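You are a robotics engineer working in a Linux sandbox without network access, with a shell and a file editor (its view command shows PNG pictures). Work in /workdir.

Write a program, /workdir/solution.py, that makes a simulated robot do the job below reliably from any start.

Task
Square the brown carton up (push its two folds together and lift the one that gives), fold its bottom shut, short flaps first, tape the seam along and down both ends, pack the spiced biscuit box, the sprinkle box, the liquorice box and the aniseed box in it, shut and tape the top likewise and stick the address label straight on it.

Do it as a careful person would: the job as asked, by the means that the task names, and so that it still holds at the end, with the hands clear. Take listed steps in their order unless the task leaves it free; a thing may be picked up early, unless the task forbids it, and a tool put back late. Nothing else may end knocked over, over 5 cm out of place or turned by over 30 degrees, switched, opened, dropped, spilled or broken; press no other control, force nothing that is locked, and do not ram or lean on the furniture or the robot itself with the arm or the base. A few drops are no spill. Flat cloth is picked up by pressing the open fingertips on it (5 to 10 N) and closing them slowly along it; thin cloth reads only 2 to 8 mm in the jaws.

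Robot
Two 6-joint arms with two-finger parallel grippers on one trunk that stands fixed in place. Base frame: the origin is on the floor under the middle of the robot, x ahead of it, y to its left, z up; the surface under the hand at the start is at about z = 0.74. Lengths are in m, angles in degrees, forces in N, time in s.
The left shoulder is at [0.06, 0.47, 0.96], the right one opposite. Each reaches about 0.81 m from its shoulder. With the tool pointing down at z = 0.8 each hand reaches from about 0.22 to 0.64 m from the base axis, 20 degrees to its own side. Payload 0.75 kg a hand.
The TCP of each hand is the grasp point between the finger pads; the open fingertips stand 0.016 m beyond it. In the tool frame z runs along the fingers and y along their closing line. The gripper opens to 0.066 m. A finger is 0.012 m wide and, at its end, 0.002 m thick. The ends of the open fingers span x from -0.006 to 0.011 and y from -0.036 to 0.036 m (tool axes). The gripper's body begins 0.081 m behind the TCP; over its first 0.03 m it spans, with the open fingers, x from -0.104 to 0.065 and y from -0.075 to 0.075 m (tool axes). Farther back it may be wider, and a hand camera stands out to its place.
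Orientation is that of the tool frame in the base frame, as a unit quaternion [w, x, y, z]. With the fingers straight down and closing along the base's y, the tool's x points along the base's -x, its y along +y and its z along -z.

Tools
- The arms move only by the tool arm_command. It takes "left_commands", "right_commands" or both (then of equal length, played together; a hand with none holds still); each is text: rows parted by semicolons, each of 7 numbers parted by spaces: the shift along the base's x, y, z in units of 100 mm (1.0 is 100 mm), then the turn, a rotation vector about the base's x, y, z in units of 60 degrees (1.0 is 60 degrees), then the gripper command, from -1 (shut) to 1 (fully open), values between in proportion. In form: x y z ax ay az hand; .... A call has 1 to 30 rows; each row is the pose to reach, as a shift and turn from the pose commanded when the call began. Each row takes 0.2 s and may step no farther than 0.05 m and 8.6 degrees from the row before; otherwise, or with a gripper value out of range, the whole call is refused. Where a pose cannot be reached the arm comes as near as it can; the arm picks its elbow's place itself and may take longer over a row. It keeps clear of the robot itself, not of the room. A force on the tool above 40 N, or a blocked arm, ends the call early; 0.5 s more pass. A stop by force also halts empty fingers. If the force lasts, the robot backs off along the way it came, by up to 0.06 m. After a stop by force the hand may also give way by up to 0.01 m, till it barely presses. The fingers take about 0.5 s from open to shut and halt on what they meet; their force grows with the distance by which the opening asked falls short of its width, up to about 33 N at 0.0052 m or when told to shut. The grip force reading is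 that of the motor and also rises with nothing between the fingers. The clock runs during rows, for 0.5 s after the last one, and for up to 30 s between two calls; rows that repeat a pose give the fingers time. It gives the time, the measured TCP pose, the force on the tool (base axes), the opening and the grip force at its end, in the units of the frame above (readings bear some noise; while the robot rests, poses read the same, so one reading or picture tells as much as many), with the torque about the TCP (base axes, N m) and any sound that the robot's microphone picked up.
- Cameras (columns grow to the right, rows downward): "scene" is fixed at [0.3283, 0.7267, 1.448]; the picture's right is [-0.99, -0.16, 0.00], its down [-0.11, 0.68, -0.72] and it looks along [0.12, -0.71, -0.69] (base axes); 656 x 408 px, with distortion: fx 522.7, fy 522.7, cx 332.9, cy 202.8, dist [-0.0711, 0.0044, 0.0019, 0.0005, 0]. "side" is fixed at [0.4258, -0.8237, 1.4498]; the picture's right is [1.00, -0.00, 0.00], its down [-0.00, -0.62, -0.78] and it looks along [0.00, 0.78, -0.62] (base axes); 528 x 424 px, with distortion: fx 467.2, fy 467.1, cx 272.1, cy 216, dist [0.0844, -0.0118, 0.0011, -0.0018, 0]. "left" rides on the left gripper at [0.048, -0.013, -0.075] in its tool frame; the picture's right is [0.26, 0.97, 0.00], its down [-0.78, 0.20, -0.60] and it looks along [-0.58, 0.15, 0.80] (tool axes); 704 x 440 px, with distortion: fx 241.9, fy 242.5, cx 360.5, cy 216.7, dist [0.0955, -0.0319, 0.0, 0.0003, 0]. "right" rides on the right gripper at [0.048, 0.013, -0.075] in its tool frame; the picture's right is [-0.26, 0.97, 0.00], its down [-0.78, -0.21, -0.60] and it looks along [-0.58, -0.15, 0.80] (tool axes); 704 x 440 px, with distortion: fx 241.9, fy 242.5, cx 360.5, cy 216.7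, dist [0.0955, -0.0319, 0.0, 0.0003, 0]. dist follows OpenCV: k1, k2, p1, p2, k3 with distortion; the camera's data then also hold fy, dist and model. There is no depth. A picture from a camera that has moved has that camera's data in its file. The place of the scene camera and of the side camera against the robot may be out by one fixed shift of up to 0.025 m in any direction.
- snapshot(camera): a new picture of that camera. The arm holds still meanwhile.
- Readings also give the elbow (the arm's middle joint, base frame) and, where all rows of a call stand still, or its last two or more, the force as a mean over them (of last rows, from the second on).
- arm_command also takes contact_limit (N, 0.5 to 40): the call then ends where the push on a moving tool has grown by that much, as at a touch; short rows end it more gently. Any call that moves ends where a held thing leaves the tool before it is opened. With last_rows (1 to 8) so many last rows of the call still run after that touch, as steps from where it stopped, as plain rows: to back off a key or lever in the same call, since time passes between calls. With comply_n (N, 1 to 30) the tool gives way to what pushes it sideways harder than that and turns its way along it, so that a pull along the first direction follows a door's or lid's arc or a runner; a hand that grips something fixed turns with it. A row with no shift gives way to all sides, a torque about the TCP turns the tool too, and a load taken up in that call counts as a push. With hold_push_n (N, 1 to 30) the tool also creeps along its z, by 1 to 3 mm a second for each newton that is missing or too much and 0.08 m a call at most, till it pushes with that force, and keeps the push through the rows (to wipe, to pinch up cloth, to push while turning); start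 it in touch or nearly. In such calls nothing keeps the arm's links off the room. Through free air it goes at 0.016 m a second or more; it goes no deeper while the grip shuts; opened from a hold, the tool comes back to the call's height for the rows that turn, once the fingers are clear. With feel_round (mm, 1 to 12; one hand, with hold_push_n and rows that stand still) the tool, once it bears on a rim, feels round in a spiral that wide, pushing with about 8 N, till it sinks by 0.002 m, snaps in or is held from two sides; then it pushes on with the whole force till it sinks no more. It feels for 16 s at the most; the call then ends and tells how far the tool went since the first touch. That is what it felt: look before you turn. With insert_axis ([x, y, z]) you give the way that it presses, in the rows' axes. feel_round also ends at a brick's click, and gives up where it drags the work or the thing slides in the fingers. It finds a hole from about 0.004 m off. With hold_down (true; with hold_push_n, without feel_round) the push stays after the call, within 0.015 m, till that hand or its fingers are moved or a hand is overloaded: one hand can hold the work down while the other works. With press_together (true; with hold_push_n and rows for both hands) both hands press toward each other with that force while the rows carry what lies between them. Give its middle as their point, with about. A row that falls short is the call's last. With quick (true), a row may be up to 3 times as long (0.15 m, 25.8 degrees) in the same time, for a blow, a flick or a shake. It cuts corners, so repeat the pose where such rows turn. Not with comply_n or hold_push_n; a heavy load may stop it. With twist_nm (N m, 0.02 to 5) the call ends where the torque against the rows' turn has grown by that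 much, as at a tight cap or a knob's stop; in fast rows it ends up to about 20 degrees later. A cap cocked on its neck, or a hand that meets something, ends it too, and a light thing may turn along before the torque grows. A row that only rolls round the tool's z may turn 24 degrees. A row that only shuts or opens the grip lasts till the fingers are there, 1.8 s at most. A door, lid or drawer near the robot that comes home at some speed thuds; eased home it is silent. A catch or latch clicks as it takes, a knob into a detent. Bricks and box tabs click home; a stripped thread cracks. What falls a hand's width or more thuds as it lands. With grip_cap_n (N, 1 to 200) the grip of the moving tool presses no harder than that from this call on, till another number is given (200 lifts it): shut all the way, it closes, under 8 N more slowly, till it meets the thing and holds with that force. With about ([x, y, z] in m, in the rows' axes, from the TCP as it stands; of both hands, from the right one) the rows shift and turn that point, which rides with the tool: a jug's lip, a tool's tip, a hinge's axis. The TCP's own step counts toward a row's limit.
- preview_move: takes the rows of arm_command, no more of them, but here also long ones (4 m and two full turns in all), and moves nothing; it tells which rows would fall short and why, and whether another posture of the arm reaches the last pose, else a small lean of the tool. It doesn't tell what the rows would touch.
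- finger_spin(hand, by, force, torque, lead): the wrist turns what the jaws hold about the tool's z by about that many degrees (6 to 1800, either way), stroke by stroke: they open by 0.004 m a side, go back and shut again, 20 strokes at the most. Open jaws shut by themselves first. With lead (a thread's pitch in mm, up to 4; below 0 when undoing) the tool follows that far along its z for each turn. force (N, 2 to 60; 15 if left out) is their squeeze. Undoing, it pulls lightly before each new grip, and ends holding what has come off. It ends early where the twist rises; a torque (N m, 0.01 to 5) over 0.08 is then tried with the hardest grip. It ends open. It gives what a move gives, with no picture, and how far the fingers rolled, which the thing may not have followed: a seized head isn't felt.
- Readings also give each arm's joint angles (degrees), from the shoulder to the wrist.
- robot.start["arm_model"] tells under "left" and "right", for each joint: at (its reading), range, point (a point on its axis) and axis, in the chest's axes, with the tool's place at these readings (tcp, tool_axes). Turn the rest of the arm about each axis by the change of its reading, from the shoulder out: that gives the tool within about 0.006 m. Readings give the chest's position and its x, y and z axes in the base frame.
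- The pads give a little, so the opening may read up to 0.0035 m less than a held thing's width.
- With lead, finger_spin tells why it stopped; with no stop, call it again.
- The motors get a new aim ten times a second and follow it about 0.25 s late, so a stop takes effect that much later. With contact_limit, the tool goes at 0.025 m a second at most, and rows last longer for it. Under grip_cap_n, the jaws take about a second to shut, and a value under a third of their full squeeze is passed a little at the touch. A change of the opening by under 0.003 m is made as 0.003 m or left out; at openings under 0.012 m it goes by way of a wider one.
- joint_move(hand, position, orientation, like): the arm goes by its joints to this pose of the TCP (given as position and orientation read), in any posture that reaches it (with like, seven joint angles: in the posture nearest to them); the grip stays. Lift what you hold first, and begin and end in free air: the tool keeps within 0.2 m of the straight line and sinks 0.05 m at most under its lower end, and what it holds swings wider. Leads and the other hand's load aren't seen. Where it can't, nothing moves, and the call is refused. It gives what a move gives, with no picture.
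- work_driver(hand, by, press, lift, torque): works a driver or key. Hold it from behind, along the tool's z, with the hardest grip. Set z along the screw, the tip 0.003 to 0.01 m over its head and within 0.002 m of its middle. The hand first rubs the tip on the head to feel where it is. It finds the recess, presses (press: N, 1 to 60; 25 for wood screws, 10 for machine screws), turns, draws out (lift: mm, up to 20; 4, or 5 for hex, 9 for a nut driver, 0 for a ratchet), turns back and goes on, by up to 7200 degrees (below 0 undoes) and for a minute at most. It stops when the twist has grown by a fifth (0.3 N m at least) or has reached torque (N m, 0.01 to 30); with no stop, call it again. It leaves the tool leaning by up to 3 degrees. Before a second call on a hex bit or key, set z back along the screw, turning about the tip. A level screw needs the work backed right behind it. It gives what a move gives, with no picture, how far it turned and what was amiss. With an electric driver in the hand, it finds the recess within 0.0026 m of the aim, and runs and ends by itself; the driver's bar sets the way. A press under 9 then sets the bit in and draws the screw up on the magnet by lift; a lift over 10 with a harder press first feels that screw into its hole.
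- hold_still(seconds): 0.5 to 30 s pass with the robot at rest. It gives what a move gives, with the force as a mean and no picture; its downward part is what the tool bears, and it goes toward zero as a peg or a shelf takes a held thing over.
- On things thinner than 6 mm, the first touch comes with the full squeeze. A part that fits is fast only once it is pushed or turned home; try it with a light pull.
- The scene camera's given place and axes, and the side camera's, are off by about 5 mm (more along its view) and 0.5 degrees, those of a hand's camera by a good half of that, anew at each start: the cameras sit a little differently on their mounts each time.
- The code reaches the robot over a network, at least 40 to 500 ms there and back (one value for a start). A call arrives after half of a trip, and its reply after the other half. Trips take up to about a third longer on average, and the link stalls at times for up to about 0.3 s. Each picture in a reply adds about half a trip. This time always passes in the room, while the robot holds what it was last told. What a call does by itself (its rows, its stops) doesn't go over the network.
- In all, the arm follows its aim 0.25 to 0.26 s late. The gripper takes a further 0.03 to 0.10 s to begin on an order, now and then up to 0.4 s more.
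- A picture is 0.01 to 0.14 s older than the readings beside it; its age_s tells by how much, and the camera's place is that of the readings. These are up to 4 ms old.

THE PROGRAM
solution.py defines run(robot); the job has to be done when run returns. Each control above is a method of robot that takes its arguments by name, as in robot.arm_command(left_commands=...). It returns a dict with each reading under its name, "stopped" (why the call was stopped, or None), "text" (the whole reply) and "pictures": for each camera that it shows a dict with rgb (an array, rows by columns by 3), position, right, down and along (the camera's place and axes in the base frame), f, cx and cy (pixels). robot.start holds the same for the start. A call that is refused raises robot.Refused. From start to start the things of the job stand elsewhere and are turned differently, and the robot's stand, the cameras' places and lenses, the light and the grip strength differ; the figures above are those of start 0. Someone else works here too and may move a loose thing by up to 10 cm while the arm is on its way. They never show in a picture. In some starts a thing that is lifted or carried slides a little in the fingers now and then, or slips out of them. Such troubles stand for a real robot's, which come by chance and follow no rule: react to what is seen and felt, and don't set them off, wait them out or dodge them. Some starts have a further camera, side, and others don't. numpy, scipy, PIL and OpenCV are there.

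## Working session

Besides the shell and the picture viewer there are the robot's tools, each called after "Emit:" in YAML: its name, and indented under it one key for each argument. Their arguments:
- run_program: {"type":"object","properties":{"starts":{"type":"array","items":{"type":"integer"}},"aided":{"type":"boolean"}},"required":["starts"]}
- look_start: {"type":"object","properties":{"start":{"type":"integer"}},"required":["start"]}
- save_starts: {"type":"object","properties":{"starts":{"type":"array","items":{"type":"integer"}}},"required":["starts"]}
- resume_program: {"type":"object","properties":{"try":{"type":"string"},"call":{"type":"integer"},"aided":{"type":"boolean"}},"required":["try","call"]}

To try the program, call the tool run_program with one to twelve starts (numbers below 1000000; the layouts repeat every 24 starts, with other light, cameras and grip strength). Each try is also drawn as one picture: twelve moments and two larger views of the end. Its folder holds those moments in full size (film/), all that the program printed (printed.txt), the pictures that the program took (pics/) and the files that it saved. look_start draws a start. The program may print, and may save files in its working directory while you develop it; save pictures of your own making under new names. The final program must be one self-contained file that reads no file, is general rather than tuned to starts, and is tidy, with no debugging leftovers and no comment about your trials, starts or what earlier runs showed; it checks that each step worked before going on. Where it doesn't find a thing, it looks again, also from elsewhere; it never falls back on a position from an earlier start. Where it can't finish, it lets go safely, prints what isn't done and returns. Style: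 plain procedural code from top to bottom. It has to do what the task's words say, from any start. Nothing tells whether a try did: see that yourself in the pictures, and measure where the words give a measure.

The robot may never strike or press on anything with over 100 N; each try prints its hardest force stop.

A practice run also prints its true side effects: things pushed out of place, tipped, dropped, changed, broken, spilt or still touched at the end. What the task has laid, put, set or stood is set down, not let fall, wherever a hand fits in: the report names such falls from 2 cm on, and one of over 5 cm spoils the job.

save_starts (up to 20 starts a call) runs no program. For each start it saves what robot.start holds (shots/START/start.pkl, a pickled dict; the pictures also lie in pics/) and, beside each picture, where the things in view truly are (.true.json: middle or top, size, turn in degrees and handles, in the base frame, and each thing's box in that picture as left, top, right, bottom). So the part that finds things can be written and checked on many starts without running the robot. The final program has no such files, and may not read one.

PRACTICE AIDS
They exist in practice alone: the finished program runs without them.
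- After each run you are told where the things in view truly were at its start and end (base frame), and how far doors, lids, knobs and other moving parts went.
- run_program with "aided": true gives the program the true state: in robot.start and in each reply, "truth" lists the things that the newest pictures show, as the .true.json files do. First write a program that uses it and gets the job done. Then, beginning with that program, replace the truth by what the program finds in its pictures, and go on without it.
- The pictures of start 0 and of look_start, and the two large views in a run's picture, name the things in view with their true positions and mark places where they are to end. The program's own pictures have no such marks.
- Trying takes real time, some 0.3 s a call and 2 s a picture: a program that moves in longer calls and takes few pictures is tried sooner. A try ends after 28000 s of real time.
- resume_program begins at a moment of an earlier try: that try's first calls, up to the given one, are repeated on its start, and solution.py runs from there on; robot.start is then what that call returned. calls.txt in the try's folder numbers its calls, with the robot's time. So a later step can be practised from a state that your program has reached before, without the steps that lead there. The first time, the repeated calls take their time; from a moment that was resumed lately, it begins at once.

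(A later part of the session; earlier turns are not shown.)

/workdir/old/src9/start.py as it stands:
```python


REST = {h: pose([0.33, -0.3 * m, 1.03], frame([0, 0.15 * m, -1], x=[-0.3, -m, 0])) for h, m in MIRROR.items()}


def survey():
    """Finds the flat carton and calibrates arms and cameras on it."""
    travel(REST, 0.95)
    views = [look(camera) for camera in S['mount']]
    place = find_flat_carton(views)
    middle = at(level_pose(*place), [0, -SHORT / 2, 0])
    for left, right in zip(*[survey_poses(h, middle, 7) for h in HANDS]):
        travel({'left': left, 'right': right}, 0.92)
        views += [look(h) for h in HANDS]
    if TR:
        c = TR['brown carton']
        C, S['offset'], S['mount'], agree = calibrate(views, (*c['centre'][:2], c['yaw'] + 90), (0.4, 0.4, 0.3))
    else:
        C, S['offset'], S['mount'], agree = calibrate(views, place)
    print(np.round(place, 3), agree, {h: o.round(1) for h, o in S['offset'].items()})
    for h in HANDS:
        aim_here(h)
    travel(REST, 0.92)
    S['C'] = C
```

```bash
cd /workdir/src; wc -l *.py; cat kin.py mot.py
```

```text
   37 cam.py
   58 dbg.py
   45 devrun.py
   39 e1.py
   31 e2.py
   19 e3.py
    8 e4.py
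  206 find.py
  102 flap.py
   40 job.py
  137 kin.py
   64 label.py
  301 mot.py
  248 pack.py
  224 see.py
  112 sq.py
   36 stand.py
   65 start.py
  164 tape.py
   83 turn.py
   99 watch.py
   46 x0.py
   28 xlib.py
 2192 total
import itertools

import numpy as np
import cv2
from scipy.ndimage import gaussian_filter1d
from scipy.optimize import least_squares
from scipy.spatial.transform import Rotation as Rot

UP = np.array([0.0, 0.0, 1.0])
TABLE = 0.74
SHOULDER = {'left': np.array([0.06, 0.47, 0.96]), 'right': np.array([0.06, -0.47, 0.96])}
MIRROR = {'left': -1.0, 'right': 1.0}
JOINT_LO = np.array([-175.0, -104.0, 2.0, -175.0, -105.0, -175.0])
JOINT_HI = np.array([175.0, 70.0, 178.0, 175.0, 126.0, 175.0])


def unit(v):
    v = np.asarray(v, float)
    return v / np.linalg.norm(v)


def rot(axis, deg):
    return cv2.Rodrigues(unit(axis) * np.radians(deg))[0]


def rotvec(M):
    return np.degrees(Rot.from_matrix(M).as_rotvec())


def from_quat(q):
    return Rot.from_quat([q[1], q[2], q[3], q[0]]).as_matrix()


def to_quat(M):
    return np.roll(Rot.from_matrix(M).as_quat(), 1)


def frame(z, x=None, y=None):
    z = unit(z)
    if x is None:
        x = np.cross(y, z)
    x = unit(np.asarray(x, float) - z * np.dot(x, z))
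    return np.column_stack([x, np.cross(z, x), z])


def pose(p, M=None):
    T = np.eye(4)
    T[:3, 3] = p
    if M is not None:
        T[:3, :3] = M
    return T


def shifted(T, d):
    return pose(T[:3, 3] + np.asarray(d, float), T[:3, :3])


def inv(T):
    return pose(-T[:3, :3].T @ T[:3, 3], T[:3, :3].T)


def at(T, p):
    return np.asarray(p, float) @ T[:3, :3].T + T[:3, 3]


def between(A, B, s):
    turn = cv2.Rodrigues(np.radians(rotvec(B[:3, :3] @ A[:3, :3].T)) * s)[0]
    return pose(A[:3, 3] + s * (B[:3, 3] - A[:3, 3]), turn @ A[:3, :3])


def yaw_of(T):
    return np.degrees(np.arctan2(T[1, 0], T[0, 0]))


def apart(A, B):
    """How far two poses differ at the most, for points within 0.12 m of them."""
    return np.linalg.norm((A - B)[:3, 3]) + 0.12 * np.radians(np.linalg.norm(rotvec(A[:3, :3].T @ B[:3, :3])))


def rx(a):
    c, s = np.cos(a), np.sin(a)
    return np.array([[1, 0, 0], [0, c, -s], [0, s, c]])


def ry(a):
    c, s = np.cos(a), np.sin(a)
    return np.array([[c, 0, s], [0, 1, 0], [-s, 0, c]])


def rz(a):
    c, s = np.cos(a), np.sin(a)
    return np.array([[c, -s, 0], [s, c, 0], [0, 0, 1]])


TOOL_IN_FLANGE = np.array([[0, 0, 1.0], [0, 1, 0], [-1, 0, 0]])
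UPPER_ARM = np.array([0.05955, 0, 0.3])
FOREARM, HAND = 0.3, 0.2


def fk(h, q, chain=False):
    m = MIRROR[h]
    a = np.radians(q)
    R2 = rz(m * a[0]) @ ry(a[1])
    elbow = SHOULDER[h] + R2 @ UPPER_ARM
    R3 = R2 @ ry(a[2] - np.pi / 2)
    wrist = elbow + R3[:, 0] * FOREARM
    R6 = R3 @ rx(m * a[3]) @ ry(a[4]) @ rx(m * a[5])
    T = pose(wrist + R6[:, 0] * HAND, R6 @ TOOL_IN_FLANGE)
    return (T, elbow, wrist) if chain else T


def ik(h, T):
    """Joint solutions (elbow up, facing forward), the usual wrist posture first."""
    m = MIRROR[h]
    w = T[:3, 3] - T[:3, 2] * HAND - SHOULDER[h]
    d, r, l1 = np.linalg.norm(w), np.hypot(w[0], w[1]), np.linalg.norm(UPPER_ARM)
    if not 0.1 < d < l1 + FOREARM - 0.002:
        return []
    yaw = np.arctan2(w[1], w[0])
    rise = np.arctan2(w[2], r) + np.arccos((l1 * l1 + d * d - FOREARM ** 2) / (2 * l1 * d))
    q2 = np.arctan2(UPPER_ARM[2], UPPER_ARM[0]) - rise
    pitch = -np.arctan2(w[2] - l1 * np.sin(rise), r - l1 * np.cos(rise))
    W = (rz(yaw) @ ry(pitch)).T @ T[:3, :3] @ TOOL_IN_FLANGE.T
    out = []
    for s in (1, -1):
        q5 = s * np.arccos(np.clip(W[0, 0], -1, 1))
        q4 = np.arctan2(s * W[1, 0], -s * W[2, 0])
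        q6 = np.arctan2(s * W[0, 1], s * W[0, 2])
        q = np.degrees([m * yaw, q2, pitch - q2 + np.pi / 2, m * q4, q5, m * q6])
        if np.all(q > JOINT_LO) and np.all(q < JOINT_HI):
            out.append(q)
    return out


def small_pose(x):
    """A pose from a shift in mm and a rotation vector in degrees."""
    return pose(np.asarray(x[:3]) / 1000, cv2.Rodrigues(np.radians(x[3:6]))[0])


HANDS = ('left', 'right')
OPEN, SHUT = 0.066, 0.0
STICKING = np.array([0.24, 0.42, 0.38, 0.15, 0.11, 0.28])
SAG = np.array([0.0, 2.2, 1.5, 2.5, 1.65, 0.0])
S = {}


def call(name, **args):
    """One call to the robot; its readings are kept."""
    reply = getattr(S['robot'], name)(**args)
    if 'left_position' in reply:
        S['read'] = reply
    return reply


def read_pose(h):
    return pose(S['read'][h + '_position'], from_quat(S['read'][h + '_orientation']))


def read_joints(h):
    return np.delete(np.array(S['read'][h + '_joint angles']), 2)


def correction(h, q, offset):
    """From where the motors say a hand is to where it is. An offset holds six joint angles and the base's shift."""
    return shifted(fk(h, q + offset[:6]), offset[6:] / 1000) @ inv(fk(h, q))


def tool(h):
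    return correction(h, read_joints(h), S['offset'][h]) @ read_pose(h)


def force(h):
    return np.array(S['read'][h + '_ft_force'])


def opening(h):
    return S['read'][h + '_grip_width']


def levers(h, q):
    """How far the TCP rises per radian of each joint."""
    z = fk(h, q)[2, 3]
    return np.array([fk(h, q + d)[2, 3] - z for d in np.eye(6) * 0.1]) / np.radians(0.1)


def postures(h, T):
    return ik(h, shifted(T, -S['offset'][h][6:] / 1000))


def reached(h, q):
    return shifted(fk(h, q), S['offset'][h][6:] / 1000)


def nearest_joints(h, T, near):
    return min(postures(h, T), key=lambda q: np.abs(q - near).sum(), default=None)


def aim_here(h):
    S['aim'][h], S['q'][h] = tool(h), read_joints(h) + S['offset'][h][:6]


def holding_pose(h):
    """The commanded pose under which a free arm rests where it is."""
    return fk(h, read_joints(h) + SAG * levers(h, read_joints(h)))


def begin(robot):
    S.clear()
    S.update(robot=robot, read=robot.start, aim={}, sent={}, grip={}, q={}, lead={}, offset={}, mount={})
    for h in HANDS:
        S['offset'][h], S['grip'][h], S['lead'][h] = np.zeros(9), OPEN, np.zeros(6)
        S['sent'][h] = holding_pose(h)
        aim_here(h)
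    S['mount'] = {camera: np.zeros(6) for camera in robot.start['pictures']}


def with_allowance(h, T):
    """The pose to command so that the soft, sticky joints come to rest at T."""
    q = nearest_joints(h, within_reach(h, T, 0.601), S['q'][h])
    if q is None:
        return inv(correction(h, S['q'][h] - S['offset'][h][:6], S['offset'][h])) @ T
    S['lead'][h] = np.clip(S['lead'][h] + 2 * (q - S['q'][h]), -STICKING, STICKING)
    S['q'][h] = q
    return fk(h, q - S['offset'][h][:6] + S['lead'][h] + SAG * levers(h, q))


def play(rows, **options):
    """Sends rows of (pose, opening) per hand. False if the motion was cut short."""
    count = len(next(iter(rows.values())))
    for first in range(0, count, 30):
        texts, sent = {}, {}
        for h, own in rows.items():
            A = B = S['sent'][h]
            lines = []
            for T, w in own[first:first + 30]:
                T = with_allowance(h, T)
                size = max(np.linalg.norm((T - B)[:3, 3]) / 0.0495, np.linalg.norm(rotvec(T[:3, :3] @ B[:3, :3].T)) / 8.5)
                B = between(B, T, 1 / max(size, 1.0))
                row = (*(10 * (B - A)[:3, 3]), *(rotvec(B[:3, :3] @ A[:3, :3].T) / 60), np.clip(w / 0.033 - 1, -1, 1))
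                lines.append(' '.join('%.4f' % v for v in row))
            texts[h + '_commands'], sent[h] = ';'.join(lines), B
        reply = call('arm_command', **texts, **options)
        cut = bool(reply['stopped']) or 'out of reach' in reply['text'] and max(apart(T, read_pose(h)) for h, T in sent.items()) > 0.035
        for h, own in rows.items():
            S['aim'][h], S['grip'][h] = own[first:first + 30][-1]
            S['sent'][h] = sent[h]
            q = nearest_joints(h, S['aim'][h], read_joints(h))
            S['q'][h] = S['q'][h] if q is None else q
            if cut:
                S['sent'][h] = read_pose(h) if reply['stopped'] else holding_pose(h)
                aim_here(h)
        if cut:
            return False
    return True


def go(*stations, step=0.04, turn=7.5, rest=0, may_stop=False, **options):
    """Moves through stations: dicts of hand -> pose and hand_grip -> opening. False if it was stopped and may be."""
    used = [h for h in HANDS if any(h in s or h + '_grip' in s for s in stations)]
    now = {h: (S['aim'][h], S['grip'][h]) for h in used}
    rows = {h: [] for h in used}
    for s in stations:
        goal = {h: (s.get(h, now[h][0]), s.get(h + '_grip', now[h][1])) for h in used}
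        n = s.get('rows', 1)
        for h in used:
            A, B = now[h][0], goal[h][0]
            n = max(n, np.linalg.norm(B[:3, 3] - A[:3, 3]) / s.get('step', step),
                    np.linalg.norm(rotvec(B[:3, :3] @ A[:3, :3].T)) / s.get('turn', turn))
        n = int(np.ceil(n - 1e-6))
        for h in used:
            rows[h] += [(between(now[h][0], goal[h][0], k / n), goal[h][1]) for k in range(1, n + 1)]
        now = goal
    for h in used:
        rows[h] += [now[h]] * rest
    done = play(rows, **options)
    if not done and not may_stop:
        raise RuntimeError('a move was cut short: %s' % (S['read']['stopped'] or 'out of reach'))
    return done


def leeway(h, q, poses):
    """The least room to the joints' ends and to a straight wrist while an arm follows poses from the angles q."""
    least, A = 30.0, reached(h, q)
    for B in poses:
        for s in (0.25, 0.5, 0.75, 1):
            q, before = nearest_joints(h, between(A, B, s), q), q
            if q is None or np.abs(q - before).max() > 60:
                return -1.0
            least = min(least, (q - JOINT_LO).min(), (JOINT_HI - q).min(), abs(q[4]))
        A = B
    return least


def posture(h, T, ahead=()):
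    """The best joint angles for a pose from which further poses are to follow, or None."""
    return max(postures(h, T), key=lambda q: min(leeway(h, q, [T, *ahead]), 12) - abs(q[3]) / 100, default=None)


def within_reach(h, T, reach=0.582):
    """The pose, drawn toward the shoulder as far as is needed."""
    wrist = T[:3, 3] - T[:3, 2] * HAND - SHOULDER[h] - S['offset'][h][6:] / 1000
    spare = np.sqrt(max(reach ** 2 - wrist[2] ** 2, 0.01)) / np.linalg.norm(wrist[:2])
    return shifted(T, min(spare - 1, 0) * wrist * [1, 1, 0])


def raised(h, T, height):
    return within_reach(h, shifted(T, max(height - T[2, 3], 0) * UP)) if T[2, 3] < height else T


def lifted(h, q, height):
    """Joint angles with the shoulder raised until the hand is at least at a height."""
    for _ in range(2):
        q = q - np.eye(6)[1] * np.clip(np.degrees((reached(h, q)[2, 3] - height) / min(levers(h, q)[1], -0.1)), 0, 30)
    return q


def swing(ends, height):
    """Stations along which arms go from one set of joint angles to another."""
    n = 1
    for h, (a, b) in ends.items():
        way = [fk(h, lifted(h, a + (b - a) * s, height)) for s in np.linspace(0, 1, 9)]
        n = max(n, np.abs(b - a).max() / 12)
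        for A, B in zip(way, way[1:]):
            n = max(n, 8 * np.linalg.norm((B - A)[:3, 3]) / 0.04, 8 * np.linalg.norm(rotvec(B[:3, :3] @ A[:3, :3].T)) / 7.5)
    return [{'step': 0.05, 'turn': 8.5, **{h: reached(h, lifted(h, a + (b - a) * s, height)) for h, (a, b) in ends.items()}}
            for s in np.linspace(0, 1, int(np.ceil(n)) + 1)[1:]]


def bend_wrist_over(h, q):
    """Goes by the joints through the straight wrist, which poses alone leave open."""
    motors = q - S['offset'][h][:6] + SAG * levers(h, q)
    T = fk(h, motors)
    reply = call('joint_move', hand=h, position=T[:3, 3].tolist(), orientation=to_quat(T[:3, :3]).tolist(), like=np.insert(motors, 2, 0).tolist())
    S['sent'][h], S['aim'][h], S['q'][h] = T, reached(h, q), q
    if reply['stopped']:
        S['sent'][h] = read_pose(h)
        aim_here(h)
        raise RuntimeError('a move was cut short: %s' % reply['stopped'])


def above(h, q, height):
    """The joint angles after a hand has risen to a height: straight up, or by the shoulder where the wrist would balk."""
    up = raised(h, reached(h, q), height)
    if leeway(h, q, [up]) > min(10, leeway(h, q, [reached(h, q)]) - 1):
        return nearest_joints(h, up, q)
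    return np.clip(lifted(h, q, height), JOINT_LO + 2, JOINT_HI - 2)


def travel(goals, height, ahead=None, **last):
    """Lifts hands to a height, swings them there along their joints and lowers them to their goals."""
    up, ends = {}, {}
    for h, T in goals.items():
        q = posture(h, T, (ahead or {}).get(h, ()))
        if q is None:
            raise RuntimeError('a place is out of reach of the %s arm' % h)
        ends[h] = above(h, S['q'][h], height), above(h, q, height)
        up[h] = reached(h, ends[h][0])
    for h, (a, b) in list(ends.items()):
        if a[4] * b[4] < 0:
            before, after = [a + (b - a) * np.clip((abs(a[4]) + k) / abs(a[4] - b[4]), 0, 1) for k in (-16, 16)]
            go(up, *swing({h: (a, before)}, height))
            bend_wrist_over(h, lifted(h, after, height))
            up[h], ends[h] = S['aim'][h], (after, b)
    go(up, *swing(ends, height), dict(goals, step=0.025, **last), rest=1)


def backed(T, distance):
    return shifted(T, -distance * T[:3, 2])


def grasp(h, T, width):
    """Goes on to a pose with open fingers and shuts them there."""
    go({h + '_grip': 0.05, 'rows': 2}, {h: T}, step=0.015, rest=1)
    settle({h: T})
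    go({h + '_grip': SHUT, 'rows': 4})
    dprint('grasp %.1f' % (opening(h) * 1000))
    check_grip(h, width)


def check_grip(h, width):
    if not max(width - 0.005, 0.0005) < opening(h) < width + 0.005:
        raise RuntimeError('the %s hand does not hold what it should' % h)


def release(h, distance=0.05, gap=0.04):
    go({h + '_grip': gap, 'rows': 3}, {h: backed(S['aim'][h], distance)}, step=0.02)


def settle(goals, tolerance=0.0015, tries=2):
    """Makes up for the sag and friction of the joints, in free air."""
    for _ in range(tries):
        if max(np.linalg.norm((T - tool(h))[:3, 3]) for h, T in goals.items()) < tolerance:
            return
        for h in goals:
            shift, turn = (tool(h) - S['aim'][h])[:3, 3], tool(h)[:3, :3] @ S['aim'][h][:3, :3].T
            if np.linalg.norm(shift) > 0.008 or np.linalg.norm(rotvec(turn)) > 2.5:
                S['sent'][h] = pose(S['sent'][h][:3, 3] + shift, turn @ S['sent'][h][:3, :3])
                aim_here(h)
        go(steer(goals, gain=0.9, limit=0.05), rest=1)


def press_down(h, T, newtons):
    """Sinks a hand toward a pose under the surface until it pushes with a force."""
    for _ in range(10):
        if force(h)[2] > newtons and tool(h)[2, 3] < T[2, 3] + 0.014:
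            return
        go(steer({h: T}, limit=0.006), rest=1)


def camera_pose(view, offset, mount):
    T = view['read'] @ small_pose(mount)
    return T if offset is None else correction(view['camera'], view['q'], offset) @ T


def look(camera):
    view = make_view(call('snapshot', camera=camera)['pictures'][camera])
    view.update(camera=camera, read=view['T'])
    if camera in HANDS:
        view.update(q=read_joints(camera), opening=opening(camera), tool=read_pose(camera))
    view['T'] = camera_pose(view, S['offset'].get(camera), S['mount'][camera])
    return view


def look_round():
    return [look(camera) for camera in S['mount']]


def steer(goals, free=None, gain=0.7, limit=0.004):
    """One step that moves each hand's aim by what it is off its goal; a free direction is left as it is."""
    station = {}
    for h, T in goals.items():
        miss = T[:3, 3] - tool(h)[:3, 3]
        if free is not None:
            miss -= free * (miss @ free)
        turn = np.clip(rotvec(T[:3, :3] @ tool(h)[:3, :3].T) * gain, -700 * limit, 700 * limit)
        A = S['aim'][h]
        station[h] = pose(A[:3, 3] + np.clip(gain * miss, -limit, limit), cv2.Rodrigues(np.radians(turn))[0] @ A[:3, :3])
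    return station
```

```bash
cd /workdir/src; cat sq.py stand.py job.py
```

```text
CORNER = {'left': np.array([-0.003, 0, 0.016]), 'right': np.array([0.008, 0, 0.016])}


def pusher(h, y, z, lean):
    """A hand leaning outward with a corner of its fingertips at (y, z) of the lying carton."""
    a = np.radians(lean)
    M = frame([0, MIRROR[h] * np.sin(a), -np.cos(a)], x=[0, 1, 0])
    return pose(np.array([0, y, z]) - M @ CORNER[h], M)


def on_arc(C, angle, squeeze=0.003, down=0.0):
    """Both hands on the two folds while the short walls stand at an angle."""
    t = np.radians(angle)
    left, right = np.interp(angle, [25, 60, 100], [15, 32, 53]), np.interp(angle, [25, 55, 100, 135, 150], [20, 5, -30, -32, -22])
    face, past = np.radians(13 - right), 0.012
    y = -LONG / 2 - SHORT * np.cos(t) - 0.003 * np.sin(t) - past * np.sin(face) + squeeze
    z = 0.005 + SHORT * np.sin(t) - past * np.cos(face) - down
    return {'left': C @ pusher('left', LONG / 2 + CARD * np.sin(t) - squeeze, 0.011 * np.sin(np.radians(left)), left),
            'right': C @ pusher('right', y, z, right)}


def push_folds(C, height):
    """Pushes the folds together and lifts the upper one. True once the carton has opened."""
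    across = C[:3, 1]
    start = {'left': C @ pusher('left', LONG / 2 + 0.008, 0.006, 15), 'right': C @ pusher('right', -LONG / 2 - SHORT - 0.012, height, 20)}
    travel({h: shifted(T, 0.1 * UP) for h, T in start.items()}, 0.88)
    settle({h: shifted(T, 0.1 * UP) for h, T in start.items()}, 0.006)
    go({h: shifted(T, 0.02 * UP) for h, T in start.items()})
    check_carton()
    go(dict(start, left_grip=0.05, right_grip=0.05, step=0.006), rest=1)
    settle(start, 0.001, 3)
    lift, drag, flat, before = 0.0, [], None, None
    for _ in range(60):
        tips = {h: at(inv(C), at(tool(h), CORNER[h])) for h in HANDS}
        span, push = np.linalg.norm((tips['left'] - tips['right'])[1:]), -force('right') @ across
        if span > LONG + SHORT + 0.004:
            drag = drag[-1:] + [np.clip(push, 0, 8)]
        push -= np.mean(drag or [3])
        if span < LONG + SHORT - 0.008 and lift < 0.04:
            return False
        if flat is None and push > 4 and span < LONG + SHORT + 0.004 and before - span < 0.0007:
            flat = span
        before = span
        if flat and lift > 0.05 and span < flat - 0.005:
            return True
        if flat and (push > 8 or lift < 0.02) and lift < 0.07:
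            lift += 0.005 if lift < 0.02 else 0.008
        station = steer({'left': C @ pusher('left', 0, 0, 15), 'right': C @ pusher('right', 0, height + lift, 20)},
                        free=across, limit=0.008 if flat else 0.002)
        station['left'][2, 3] = S['aim']['left'][2, 3] + np.clip((force('left')[2] - 7) / 2500, -0.0015, 0.0015)
        station['left'][:3, 3] -= across * np.clip(tips['left'][1] - LONG / 2, 0, 0.003) * (force('left') @ across < 22)
        station['right'][:3, 3] += across * np.clip(((13 if lift < 0.07 else 19) - push) / 2000, -0.001, 0.002 + lift / 30)
        if not go(station, rest=1, may_stop=True):
            return False
        show('%.0f %.1f %.0f' % (lift * 1000, span * 1000, push), 1)
    return False


def drag(C, goal):
    """Slides the flat carton to a goal under the fingertips of both hands."""
    def pressing(F, height):
        return {h: F @ pose([-0.02, y, height] - leaning(h, lean[h]) @ [0.008, 0, 0.016], leaning(h, lean[h]))
                for h, y in zip(HANDS, (0.06, -0.19))}

    lean = {'left': np.interp(C[1, 3], [-0.1, 0], [45, 25]), 'right': np.interp(C[1, 3], [0.05, 0.14], [15, 25])}

    way = [pressing(between(C, goal, s), -0.008) for s in np.linspace(0, 1, 5)]
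    travel(pressing(C, 0.04), 0.86, {h: [s[h] for s in way] for h in HANDS}, left_grip=0.05, right_grip=0.05)
    check_carton()
    expect(goal, 2, STRAIGHT, STRAIGHT)
    go(way[0], step=0.008, rest=1)
    dprint('pressed')
    go(*way[1:], step=0.012, turn=3, rest=2)
    dprint('dragged')
    go({h: tool(h) for h in HANDS}, pressing(goal, 0.04), step=0.015)


def open_out(C, angle):
    """With both hands on the folds, raises the walls from an angle and bends them well past square so that they stay."""
    D, half = station('open'), max(angle, 55)
    expect(D, 85, STRAIGHT, STRAIGHT)
    go(*[on_arc(C, a, 0.008 if a == angle else 0.005) for a in np.arange(angle, half + 1, 8)], step=0.006)
    dprint('half')
    go(*[on_arc(between(C, D, s), half, 0.005) for s in np.linspace(0, 1, 5)], step=0.012, turn=3)
    go(*[on_arc(D, a) for a in np.arange(half + 5, 101, 8)], step=0.008)
    go({'right': on_arc(D, 103, 0.003, 0.005)['right']}, step=0.008, rest=2)
    dprint('103')
    left = S['aim']['left']
    go({'left': shifted(left, [0, 0.03, 0.005]), 'step': 0.005}, {'left': shifted(left, [0, 0.09, 0.15])}, {'left': shifted(left, [0, 0.25, 0.25])})
    go(*[{'right': on_arc(D, a, 0, 0.003)['right']} for a in (112, 120, 126, 132, 137, 142)], step=0.008, rest=2)
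    dprint('142')
    go(*[{'right': on_arc(D, a, 0, 0.003)['right']} for a in range(135, 78, -8)], step=0.012)
    go({'right': shifted(S['aim']['right'], [0, -0.04, 0.06])})


def square_up():
    C, angle, _ = watch()
    if angle > 70:
        return True
    if angle > 15:
        travel({h: backed(T, 0.03) for h, T in on_arc(C, angle, -0.025).items()}, headroom(), left_grip=0.05, right_grip=0.05)
        go(on_arc(C, angle, -0.025), on_arc(C, angle, 0), step=0.008)
        open_out(C, angle)
    elif apart(C, station('flat')) > 0.03:
        drag(C, station('flat'))
    elif push_folds(C, 0.008):
        open_out(C, 30)
    else:
        raise RuntimeError('the carton did not open')
    return False


def on_flap(T, bend):
    """The right hand on the upper long flap of the lying tube T, with that flap bent outward."""
    flap = T @ pose([-DEEP / 2, 0, SHORT / 2 + CARD / 2], ry(np.radians(bend)))
    return flap @ pose([0.016 - FLAP, 0, 0], frame(rz(np.radians(25))[:, 0], x=[0, -1, 0]))


def stand_up(T, E):
    """Takes the lying tube T by a flap and rolls it on to its top flaps at E."""
    low = shifted(on_flap(T, 25), -0.012 * UP)
    edge = np.array([RIM + FLAP, 0, -SHORT / 2 - CARD])
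    start, end = at(T, edge), at(E, [-SHORT / 2 - CARD, 0, -RIM - FLAP])
    way = []
    for a in range(10, 91, 10):
        s = min(a / 60, 1)
        R = between(T, E, s)[:3, :3] @ ry(np.radians(a))
        tube = pose(start + s * (end - start) + 0.015 * np.sin(np.pi * s) * UP - R @ edge, R)
        way.append(on_flap(tube, np.interp(a, [0, 60, 90], [25, 20, 0])))
    travel({'right': backed(low, 0.05)}, 1.02, {'right': [low] + way}, right_grip=OPEN)
    check_carton()
    go({'right': shifted(low, -0.012 * UP), 'step': 0.012}, {'rows': 1}, {'right': low, 'right_grip': 0.03},
       {'right': on_flap(T, 25), 'right_grip': SHUT, 'rows': 3}, rest=3)
    dprint('flap %.1f' % (opening('right') * 1000))
    check_grip('right', CARD)
    expect(E, 0, STRAIGHT, STRAIGHT)
    go(*[{'right': A} for A in way], step=0.02, turn=5, rest=1)
    release('right')


def stand_on_end():
    C, angle, _ = watch()
    if C[2, 3] == TALL:
        return True
    stand_up(C @ pose([0, -SHORT * np.cos(np.radians(angle)), SHORT * np.sin(np.radians(angle)) + CARD - SHORT / 2]), station('fold', TALL))
    return False


JOB = [('find the things', survey),
       *[('make room round the ' + name, make_room, name) for name in BOXES],
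       ('square the carton up', square_up),
       ('stand the carton on end', stand_on_end),
       ('fold the first bottom flap', crease_first_flap),
       ('fold the bottom shut', fold_flaps),
       ('tape the bottom', tape_seam, 'tape bottom'),
       ('turn the carton over', turn_over),
       *[('pack the ' + name, pack, name) for name in BOXES],
       ('fold the first top flap', crease_first_flap),
       ('fold the top shut', fold_flaps),
       ('tape the top', tape_seam, 'tape top'),
       ('stick the label on', stick_label)]


def persist(step, *args):
    """Calls a step, which looks and then acts, until it reports its work done. After trouble the hands withdraw first."""
    troubled = False
    for _ in range(7):
        try:
            if troubled:
                withdraw()
            troubled = False
            if step(*args):
                return True
        except (RuntimeError, S['robot'].Refused) as trouble:
            print('Trouble:', trouble)
            troubled = True
    return False


def run(robot):
    begin(robot)
    for k, (_, *step) in enumerate(JOB):
        if not persist(*step):
            print('Not done:', '; '.join(what for what, *_ in JOB[k:]))
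            break
    persist(withdraw)
```

```bash
cd /workdir/src; cat flap.py watch.py start.py turn.py
```

```text
RIM, FLAP, TOP = DEEP / 2, 0.0868, 0.0525
OUT = {h: np.array([0, -m, 0]) for h, m in MIRROR.items()}


def leaning(h, lean):
    """A hand leaning toward its own end of the carton, with its fingers closing across the carton."""
    a = np.radians(lean)
    return frame(-OUT[h] * np.sin(a) - UP * np.cos(a), x=OUT[h])


def on_short_flap(h, E, angle, across, r, lean, aside=0):
    """Shut fingertips on the outside of the short flap at a hand's own end of the carton E."""
    a, M = np.radians(angle), ry(np.radians(aside)) @ leaning(h, lean)
    p = [across, 0, RIM - CARD] + OUT[h] * (LONG / 2 - r * np.sin(a) + CARD * np.cos(a)) + UP * (r * np.cos(a) + CARD * np.sin(a))
    return E @ pose(p - M @ [np.interp(angle + lean, [85, 95], [-0.003, 0.008]), 0, 0.016], M)


def holding_near_flap(h, E, angle=0):
    hinge = E @ pose([-SHORT / 2 - CARD / 2, 0, RIM], ry(np.radians(angle)))
    return hinge @ pose(0.09 * OUT[h] + (FLAP - 0.014) * UP, leaning(h, 40))


def on_long_flap(h, E, angle, side):
    """Shut fingertips on the outside of the near (side: -1) or far (1) long flap of the carton E."""
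    a, M = np.radians(angle), leaning(h, 40)
    p = 0.06 * OUT[h] + [side * (SHORT / 2 - 0.07 * np.sin(a) + CARD * np.cos(a)), 0, RIM + 0.07 * np.cos(a) + CARD * np.sin(a)]
    return E @ pose(p - M @ [0.008, 0, 0.016], M)


def overbend_right_flap(E, angle):
    """The left hand holds the carton by its near flap while the right one bends its short flap far in."""
    hold, high, floppy = holding_near_flap('left', E, angle), E[2, 3] + RIM + FLAP + 0.04, E[2, 3] == TALL
    deep = [on_short_flap('right', E, a, 0, np.interp(a, [90, 150], [0.068, 0.06]), np.interp(a, [60, 175], [25, -12]))
            for a in range(-25, 166, 10)]
    square = on_short_flap('right', E, 2, 0.05, 0.06, 25)
    outside = shifted(square, E[:3, :3] @ OUT['right'] * 0.05)
    travel({'left': backed(hold, 0.05), 'right': outside if floppy else deep[0]}, high, {'left': [hold], 'right': deep}, right_grip=SHUT)
    check_carton()
    grasp('left', hold, CARD)
    if floppy:
        first = [on_short_flap('right', E, a, -0.066, 0.068, 25, 20) for a in range(-25, 76, 10)]
        go({'right': square, 'step': 0.012}, {'right': square, 'rows': 2}, {'right': first[0]})
        dprint('sq')
        go(*[{'right': T} for T in first + first[:3:-1]], step=0.012)
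        dprint('first')
        deep = deep[4:]
    go(*[{'right': T} for T in deep[:-8]], step=0.012)
    dprint('R90')
    go(*[{'right': T} for T in deep[-8:]], step=0.012, rest=2)
    dprint('Rmax')
    go(*[{'right': T} for T in deep[:-12:-1]], step=0.015)
    release('left')
    dprint('Rrest')


def fold_the_rest(E, angle):
    """The left hand holds its short flap down until the near long flap lies over it; then the far flap follows."""
    high = E[2, 3] + RIM + FLAP + 0.04
    near = [holding_near_flap('right', E, a) for a in np.linspace(angle, 50, 6)]
    short = [on_short_flap('left', E, a, 0.015, np.interp(a, [30, 90], [0.065, 0.05]), np.interp(a, [0, 80], [30, 45]))
             for a in range(-25, 106, 10)]
    travel({'left': short[0], 'right': backed(near[0], 0.05)}, high, {'left': short, 'right': near}, left_grip=SHUT)
    check_carton()
    grasp('right', near[0], CARD)
    expect(E, 0, [50, 50, 85, 85], STRAIGHT if E[2, 3] == TALL else FOLDED)
    go(*[{'left': T} for T in short], step=0.01, rest=1)
    dprint('L')
    go(*[{'right': T} for T in near], turn=4, rest=1)
    dprint('near')
    go({'left': backed(short[-1], 0.07)})
    far = [on_long_flap('left', E, a, 1) for a in range(-25, 96, 10)]
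    travel({'left': far[0]}, high, {'left': far})
    go(*[{'left': T} for T in far], step=0.01, rest=1)
    dprint('far')
    go({'right': holding_near_flap('right', E, 20)}, turn=5)
    release('right', gap=0.03)
    last = [on_long_flap('right', E, a, -1) for a in range(5, 96, 10)]
    travel({'right': last[0]}, high, {'right': last}, right_grip=SHUT)
    go(*[{'right': T} for T in last], step=0.01, rest=2)
    dprint('both')
    go(*[{'left': far[k - 1], 'right': last[k - 1]} for k in range(-1, -7, -1)], step=0.015)
    dprint('rest')


def crease_first_flap():
    E, _, flaps = watch()
    if not bring_to('fold' if E[2, 3] == TALL else 'pack', 0.04):
        return False
    overbend_right_flap(E, np.clip(flaps[0], -20, 20))
    expect(E, 0, [*flaps[:3], 85], STRAIGHT if E[2, 3] == TALL else FOLDED)
    return True


def fold_flaps():
    E, _, flaps = watch()
    if min(flaps[:2]) > 32:
        return True
    if bring_to('fold' if E[2, 3] == TALL else 'pack', 0.05):
        fold_the_rest(E, np.clip(flaps[0], -20, 50))
    return False


TALL, SQUAT = TABLE + RIM + FLAP, TABLE + TOP
STRAIGHT, FOLDED = [0, 0, 0, 0], [90, 90, 90, 90]
STATIONS = {'flat': (0.37, 0.05, 0), 'open': (0.35, -0.095, 0), 'fold': (0.35, -0.1, 16), 'tape top': (0.385, -0.1, 48),
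            'label': (0.38, -0.06, 20), 'turn': (0.38, -0.02, 0), 'pack': (0.37, 0.03, 0)}


def station(name, level=TABLE):
    return level_pose(*S['stations'][name], level)


def carton_shape(level):
    """The carton's faces as a function of its numbers: lying if the level is the table's, else upright."""
    return lying_faces if level == TABLE else lambda p: standing_faces(p, level)


def expect(place, angle, upper, lower):
    """Notes a state that the carton may be in at the next look."""
    S['maybe'].insert(0, (place[2, 3], np.array([*place[:2, 3], yaw_of(place), angle, *upper, *lower], float)))


def headroom():
    return max(0.9, *[carton_shape(level)(p)[..., 2].max() + 0.04 for level, p in S['maybe']])


def watch():
    """Looks at the carton from both sides. Gives its place, the angle of its walls and those of its upper flaps."""
    if S.get('watched') != S['read']['time']:
        S['views'] = []
        for ahead, rise in ((0.08, 0.1), (0.0, 0.2)):
            middle = carton_shape(S['maybe'][0][0])(S['maybe'][0][1]).mean((0, 1))
            travel({h: sighting(h, [middle[0] + ahead, middle[1] - 0.34 * m, max(headroom(), 0.96) + rise], middle, 20)
                    for h, m in MIRROR.items()}, headroom(), left_grip=OPEN, right_grip=OPEN)
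            S['views'] += look_round()
            quality, state = carton_state(S['views'])
            if quality > 0.75:
                break
        if quality < 0.6:
            raise RuntimeError('the carton cannot be made out')
        S['maybe'], S['watched'] = [state], S['read']['time']
    level, p = S['maybe'][0]
    return level_pose(*p[:3], level), p[3], p[4:8]


def carton_state(views):
    best = (0.0, None)
    for level, guess in S['maybe']:
        doubt = [0.02, 0.02, 10, 8, *[12] * 4, *[{TABLE: 12, TALL: 3, SQUAT: 0.1}[level]] * 4]
        p, quality = fit_carton(views, carton_shape(level), guess, doubt)
        if quality > best[0] + 0.02:
            best = quality, (level, p)
    return best


def check_place(what, faces):
    """Makes sure that no camera sees the bare table where a thing's faces are thought to be."""
    weights = np.array([np.outer([u, 1 - u], [v, 1 - v]).ravel()[[0, 1, 3, 2]] for u, v, _ in lattice((0, 1), (0, 1), (0, 0), 7)[::7]])
    points = (weights @ faces).reshape(-1, 1, 3) + 0.009 * np.vstack([np.eye(3), -np.eye(3)])
    bare = [(sample(table_colour(v) * v['clear'], project(v, points)) > 0.5).all(1).mean() for v in look_round()]
    dprint('bare %s' % np.round(bare, 3))
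    if max(bare) > 0.04:
        raise RuntimeError('the %s is not where it was' % what)


def check_carton():
    level, p = S['maybe'][-1]
    check_place('carton', carton_shape(level)(p)[::3])


def overlook(spot):
    """The pose from which the nearer hand looks down on a spot."""
    h = 'left' if spot[1] > 0 else 'right'
    out = (spot[:3] - SHOULDER[h]) * [1, 1, 0]
    place = SHOULDER[h] + unit(out) * np.clip(np.linalg.norm(out) - 0.1, 0.3, 0.45)
    return h, sighting(h, [*place[:2], max(1.05, headroom() + 0.08)], spot, 20)


def search(what, find, near):
    """Looks for a thing from over where it was last seen, then from other places as well."""
    views, side = [], 1 if near[1] > 0 else -1
    for x, y in (near[:2], (0.55, 0.2 * side), (0.35, 0.4 * side), (0.5, -0.2 * side)):
        h, T = overlook(np.array([x, y, TABLE]))
        travel({h: T}, headroom(), **{h + '_grip': OPEN})
        views = [v for v in views if v['camera'] in HANDS] + look_round()
        *found, quality = find(views)
        dprint('search %s %.2f' % (what, quality))
        if quality > 0.68:
            return found
    raise RuntimeError('the %s is not to be seen' % what)


def withdraw():
    """Lets go, backs the hands out along their fingers and takes them to rest."""
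    for h in HANDS:
        go({h: tool(h), h + '_grip': min(opening(h) + 0.015, OPEN), 'rows': 3}, may_stop=True, grip_cap_n=200)
        go({h: within_reach(h, backed(S['aim'][h], 0.04))}, step=0.015, may_stop=True)
    travel(REST, headroom())
    return True


def survey():
    """Calibrates arms and cameras on the flat carton and finds the other things."""
    travel(REST, 0.95)
    views = look_round()
    place = find_flat_carton(views)
    if place is None:
        travel(dict(overlook(np.array([0.45, y, TABLE])) for y in (0.1, -0.1)), 0.95)
        views += look_round()
        place = find_flat_carton(views)
    if place is None:
        raise RuntimeError('the flat carton is not to be seen')
    middle = at(level_pose(*place), [0, -SHORT / 2, 0])
    for left, right in zip(*[survey_poses(h, middle, 7) for h in HANDS]):
        travel({'left': left, 'right': right}, 0.92)
        views += [look(h) for h in HANDS]
    C, S['offset'], S['mount'], agree = calibrate(views, place)
    dprint('agree %s' % agree)
    for h in HANDS:
        aim_here(h)
    S['maybe'] = []
    expect(C, 2, STRAIGHT, STRAIGHT)
    travel(dict(overlook(np.array([0.5, y, TABLE])) for y in (0.3, -0.38)), 0.95)
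    check_carton()
    views += look_round()
    for v in views:
        v['T'] = camera_pose(v, S['offset'].get(v['camera']), S['mount'][v['camera']])
    take_stock(views)
    return True


def take_stock(views):
    """Notes where the table and the things are, and shifts the stations clear of its edge, the gun and the feeder."""
    green = (np.max([from_above(v, table_colour(v), TABLE) for v in views], 0) > 0.5).astype(np.uint8)
    _, parts = cv2.connectedComponents(cv2.morphologyEx(green, cv2.MORPH_OPEN, np.ones((5, 5), np.uint8)))
    top = parts == np.bincount(parts[parts > 0]).argmax()
    S['table'] = cv2.convexHull(np.column_stack([MAP_X[top], MAP_Y[top]]).astype(np.float32))
    S['boxes'], S['packed'], S['held'] = {}, [], DROOPED
    for name in BOXES:
        *found, quality = find_box(views, name)
        S['boxes'][name] = found if quality > 0.7 else search(name, lambda views: find_box(views, name), [0.45, 0.25])
    for what, find, near in (('tape gun', find_gun, [0.42, -0.42]), ('label', find_label, [0.64, -0.35])):
        found, quality = find(views)
        S[what] = found if quality > 0.68 else search(what, find, near)[0]
    edge = min([x for x in MAP_X[0] if on_table([(x, -0.15), (x, 0.05)])] + [0.32])
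    choose_stations(edge)


def on_table(points):
    return all(cv2.pointPolygonTest(S['table'], (float(p[0]), float(p[1])), False) > 0 for p in points)


def choose_stations(edge):
    """Shifts the places where the carton is worked on clear of the table's edge, the gun and the label feeder."""
    S['shift'] = np.array([max(edge - 0.25, 0), np.clip(at(S['tape gun'], HUB)[1] + 0.34, 0, 0.07), 0])
    S['stations'] = {name: np.add(place, S['shift']) for name, place in STATIONS.items()}
    feeder = shifted(S['label'], (TABLE - LABEL_LEVEL) * UP) @ pose([0.012, 0, 0]), (0.15, 0.12, LABEL_LEVEL - TABLE)
    for y in np.arange(S['shift'][1], 0.1, 0.01):
        S['stations']['tape top'] = np.add(STATIONS['tape top'], [S['shift'][0] + 0.12 * y, y, 150 * y])
        if y == S['shift'][1]:
            S['stations']['tape bottom'] = S['stations']['tape top']
        gun = gun_at(station('tape top', SQUAT), 0, -PAST_END - 0.02, -LEG, STEEP) @ inv(S['held'])
        if distance_to(feeder, at(gun, gun_points())).min() > 0.012:
            break


END, SIDE = LONG / 2 + CARD, SHORT / 2 + CARD


def on_corners(E, gap, tilt=58):
    """Both hands with open fingers astride two opposite upright edges of the carton E."""
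    goals, t = {}, np.radians(tilt)
    for h in HANDS:
        out = -MIRROR[h] * unit([1, 1, 0])
        M = frame(-out * np.cos(t) - UP * np.sin(t), x=-UP)
        corner = -MIRROR[h] * np.array([SIDE, END, 0]) + 0.005 * UP
        goals[h] = E @ pose(corner + out * (gap - OPEN / 2) - M @ [-0.003, 0, 0.016], M)
    return goals


def shove(E, goal):
    """Slides the carton from E to a goal."""
    way = [on_corners(between(E, goal, s), -0.003) for s in np.linspace(0, 1, 7)]
    travel(on_corners(E, 0.05), E[2, 3] + 0.15, {h: [s[h] for s in way] for h in HANDS}, left_grip=OPEN, right_grip=OPEN)
    settle(on_corners(E, 0.05), 0.003)
    check_carton()
    expect(goal, 0, *S['maybe'][0][1][4:].reshape(2, 4))
    go(on_corners(E, 0.015), dict(way[0], step=0.007), rest=1)
    dprint('caged')
    go(*way[1:], step=0.015, turn=6, rest=2)
    dprint('shoved')
    go(dict(on_corners(goal, 0.015), step=0.007), on_corners(goal, 0.05))


def pinching(F, tilt, gap):
    """Both hands with open fingertips end-on at the end walls of a carton, on the y axis of F."""
    goals, t = {}, np.radians(tilt)
    for h in HANDS:
        M = frame(-OUT[h] * np.cos(t) - UP * np.sin(t), x=-UP)
        goals[h] = F @ pose(OUT[h] * (END + gap) - M @ [0, 0, 0.016], M)
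    return goals


def rolled(place, angle, lift=0.0):
    """The carton over a place on the table, rolled by an angle from standing on its bottom."""
    M = ry(np.radians(angle))
    corners = np.array([(x, 0, z) for x in (-SIDE, SIDE) for z in (-TOP, RIM + FLAP)]) @ M.T
    return place @ pose([-corners[:, 0].mean(), 0, lift - corners[:, 2].min()], M)


def quarter_roll(start, end, first, last, point, outcome):
    """Pinches the carton at a point of its end walls and rolls it from one angle and place to another."""
    way = []
    for s in np.linspace(0, 1, 13):
        angle = first + (last - first) * np.clip(1.2 * s - 0.1, 0, 1)
        C = rolled(between(start, end, s), angle, np.interp(s, [0, 0.1, 0.85, 1], [0, 0.03, 0.03, -0.002]))
        way.append((C @ pose(point, ry(np.radians(-last))), np.interp(s, [0.5, 1], [0, 15])))
    stations = [pinching(*w, -0.018) for w in way]
    travel(pinching(*way[0], 0.03), 1.0, {h: [s[h] for s in stations] for h in HANDS}, left_grip=0.056, right_grip=0.056)
    settle(pinching(*way[0], 0.03), 0.003)
    check_carton()
    expect(*outcome)
    go(pinching(*way[0], 0.01), dict(stations[0], step=0.007), rest=1)
    dprint('pinched')
    go(*stations[1:], step=0.015, turn=6, rest=2)
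    dprint('carried')
    go(dict(pinching(way[-1][0], 20, 0.008), step=0.007), pinching(way[-1][0], 25, 0.035))


def bring_to(name, tolerance):
    """True if the upright carton stands at a station; else it is shoved there."""
    E = watch()[0]
    if apart(E, station(name, E[2, 3])) < tolerance:
        return True
    shove(E, station(name, E[2, 3]))
    return False


def turn_over():
    """Rolls the carton from its top flaps on to its side, and from there on to its taped bottom."""
    E, goal = watch()[0], station('pack')
    start = shifted(E, (TABLE - E[2, 3]) * UP)
    if E[2, 3] == TALL and bring_to('turn', 0.025):
        quarter_roll(start, goal, 180, 90, [-0.035, 0, -0.005], (goal @ pose([(TOP - RIM - FLAP) / 2, 0, 0]), 90, FOLDED, STRAIGHT))
    elif E[2, 3] == TABLE:
        quarter_roll(start @ pose([(RIM + FLAP - TOP) / 2, 0, 0]), goal, 90, 0, [-0.045, 0, 0.032], (station('pack', SQUAT), 0, STRAIGHT, FOLDED))
    return E[2, 3] == SQUAT
```

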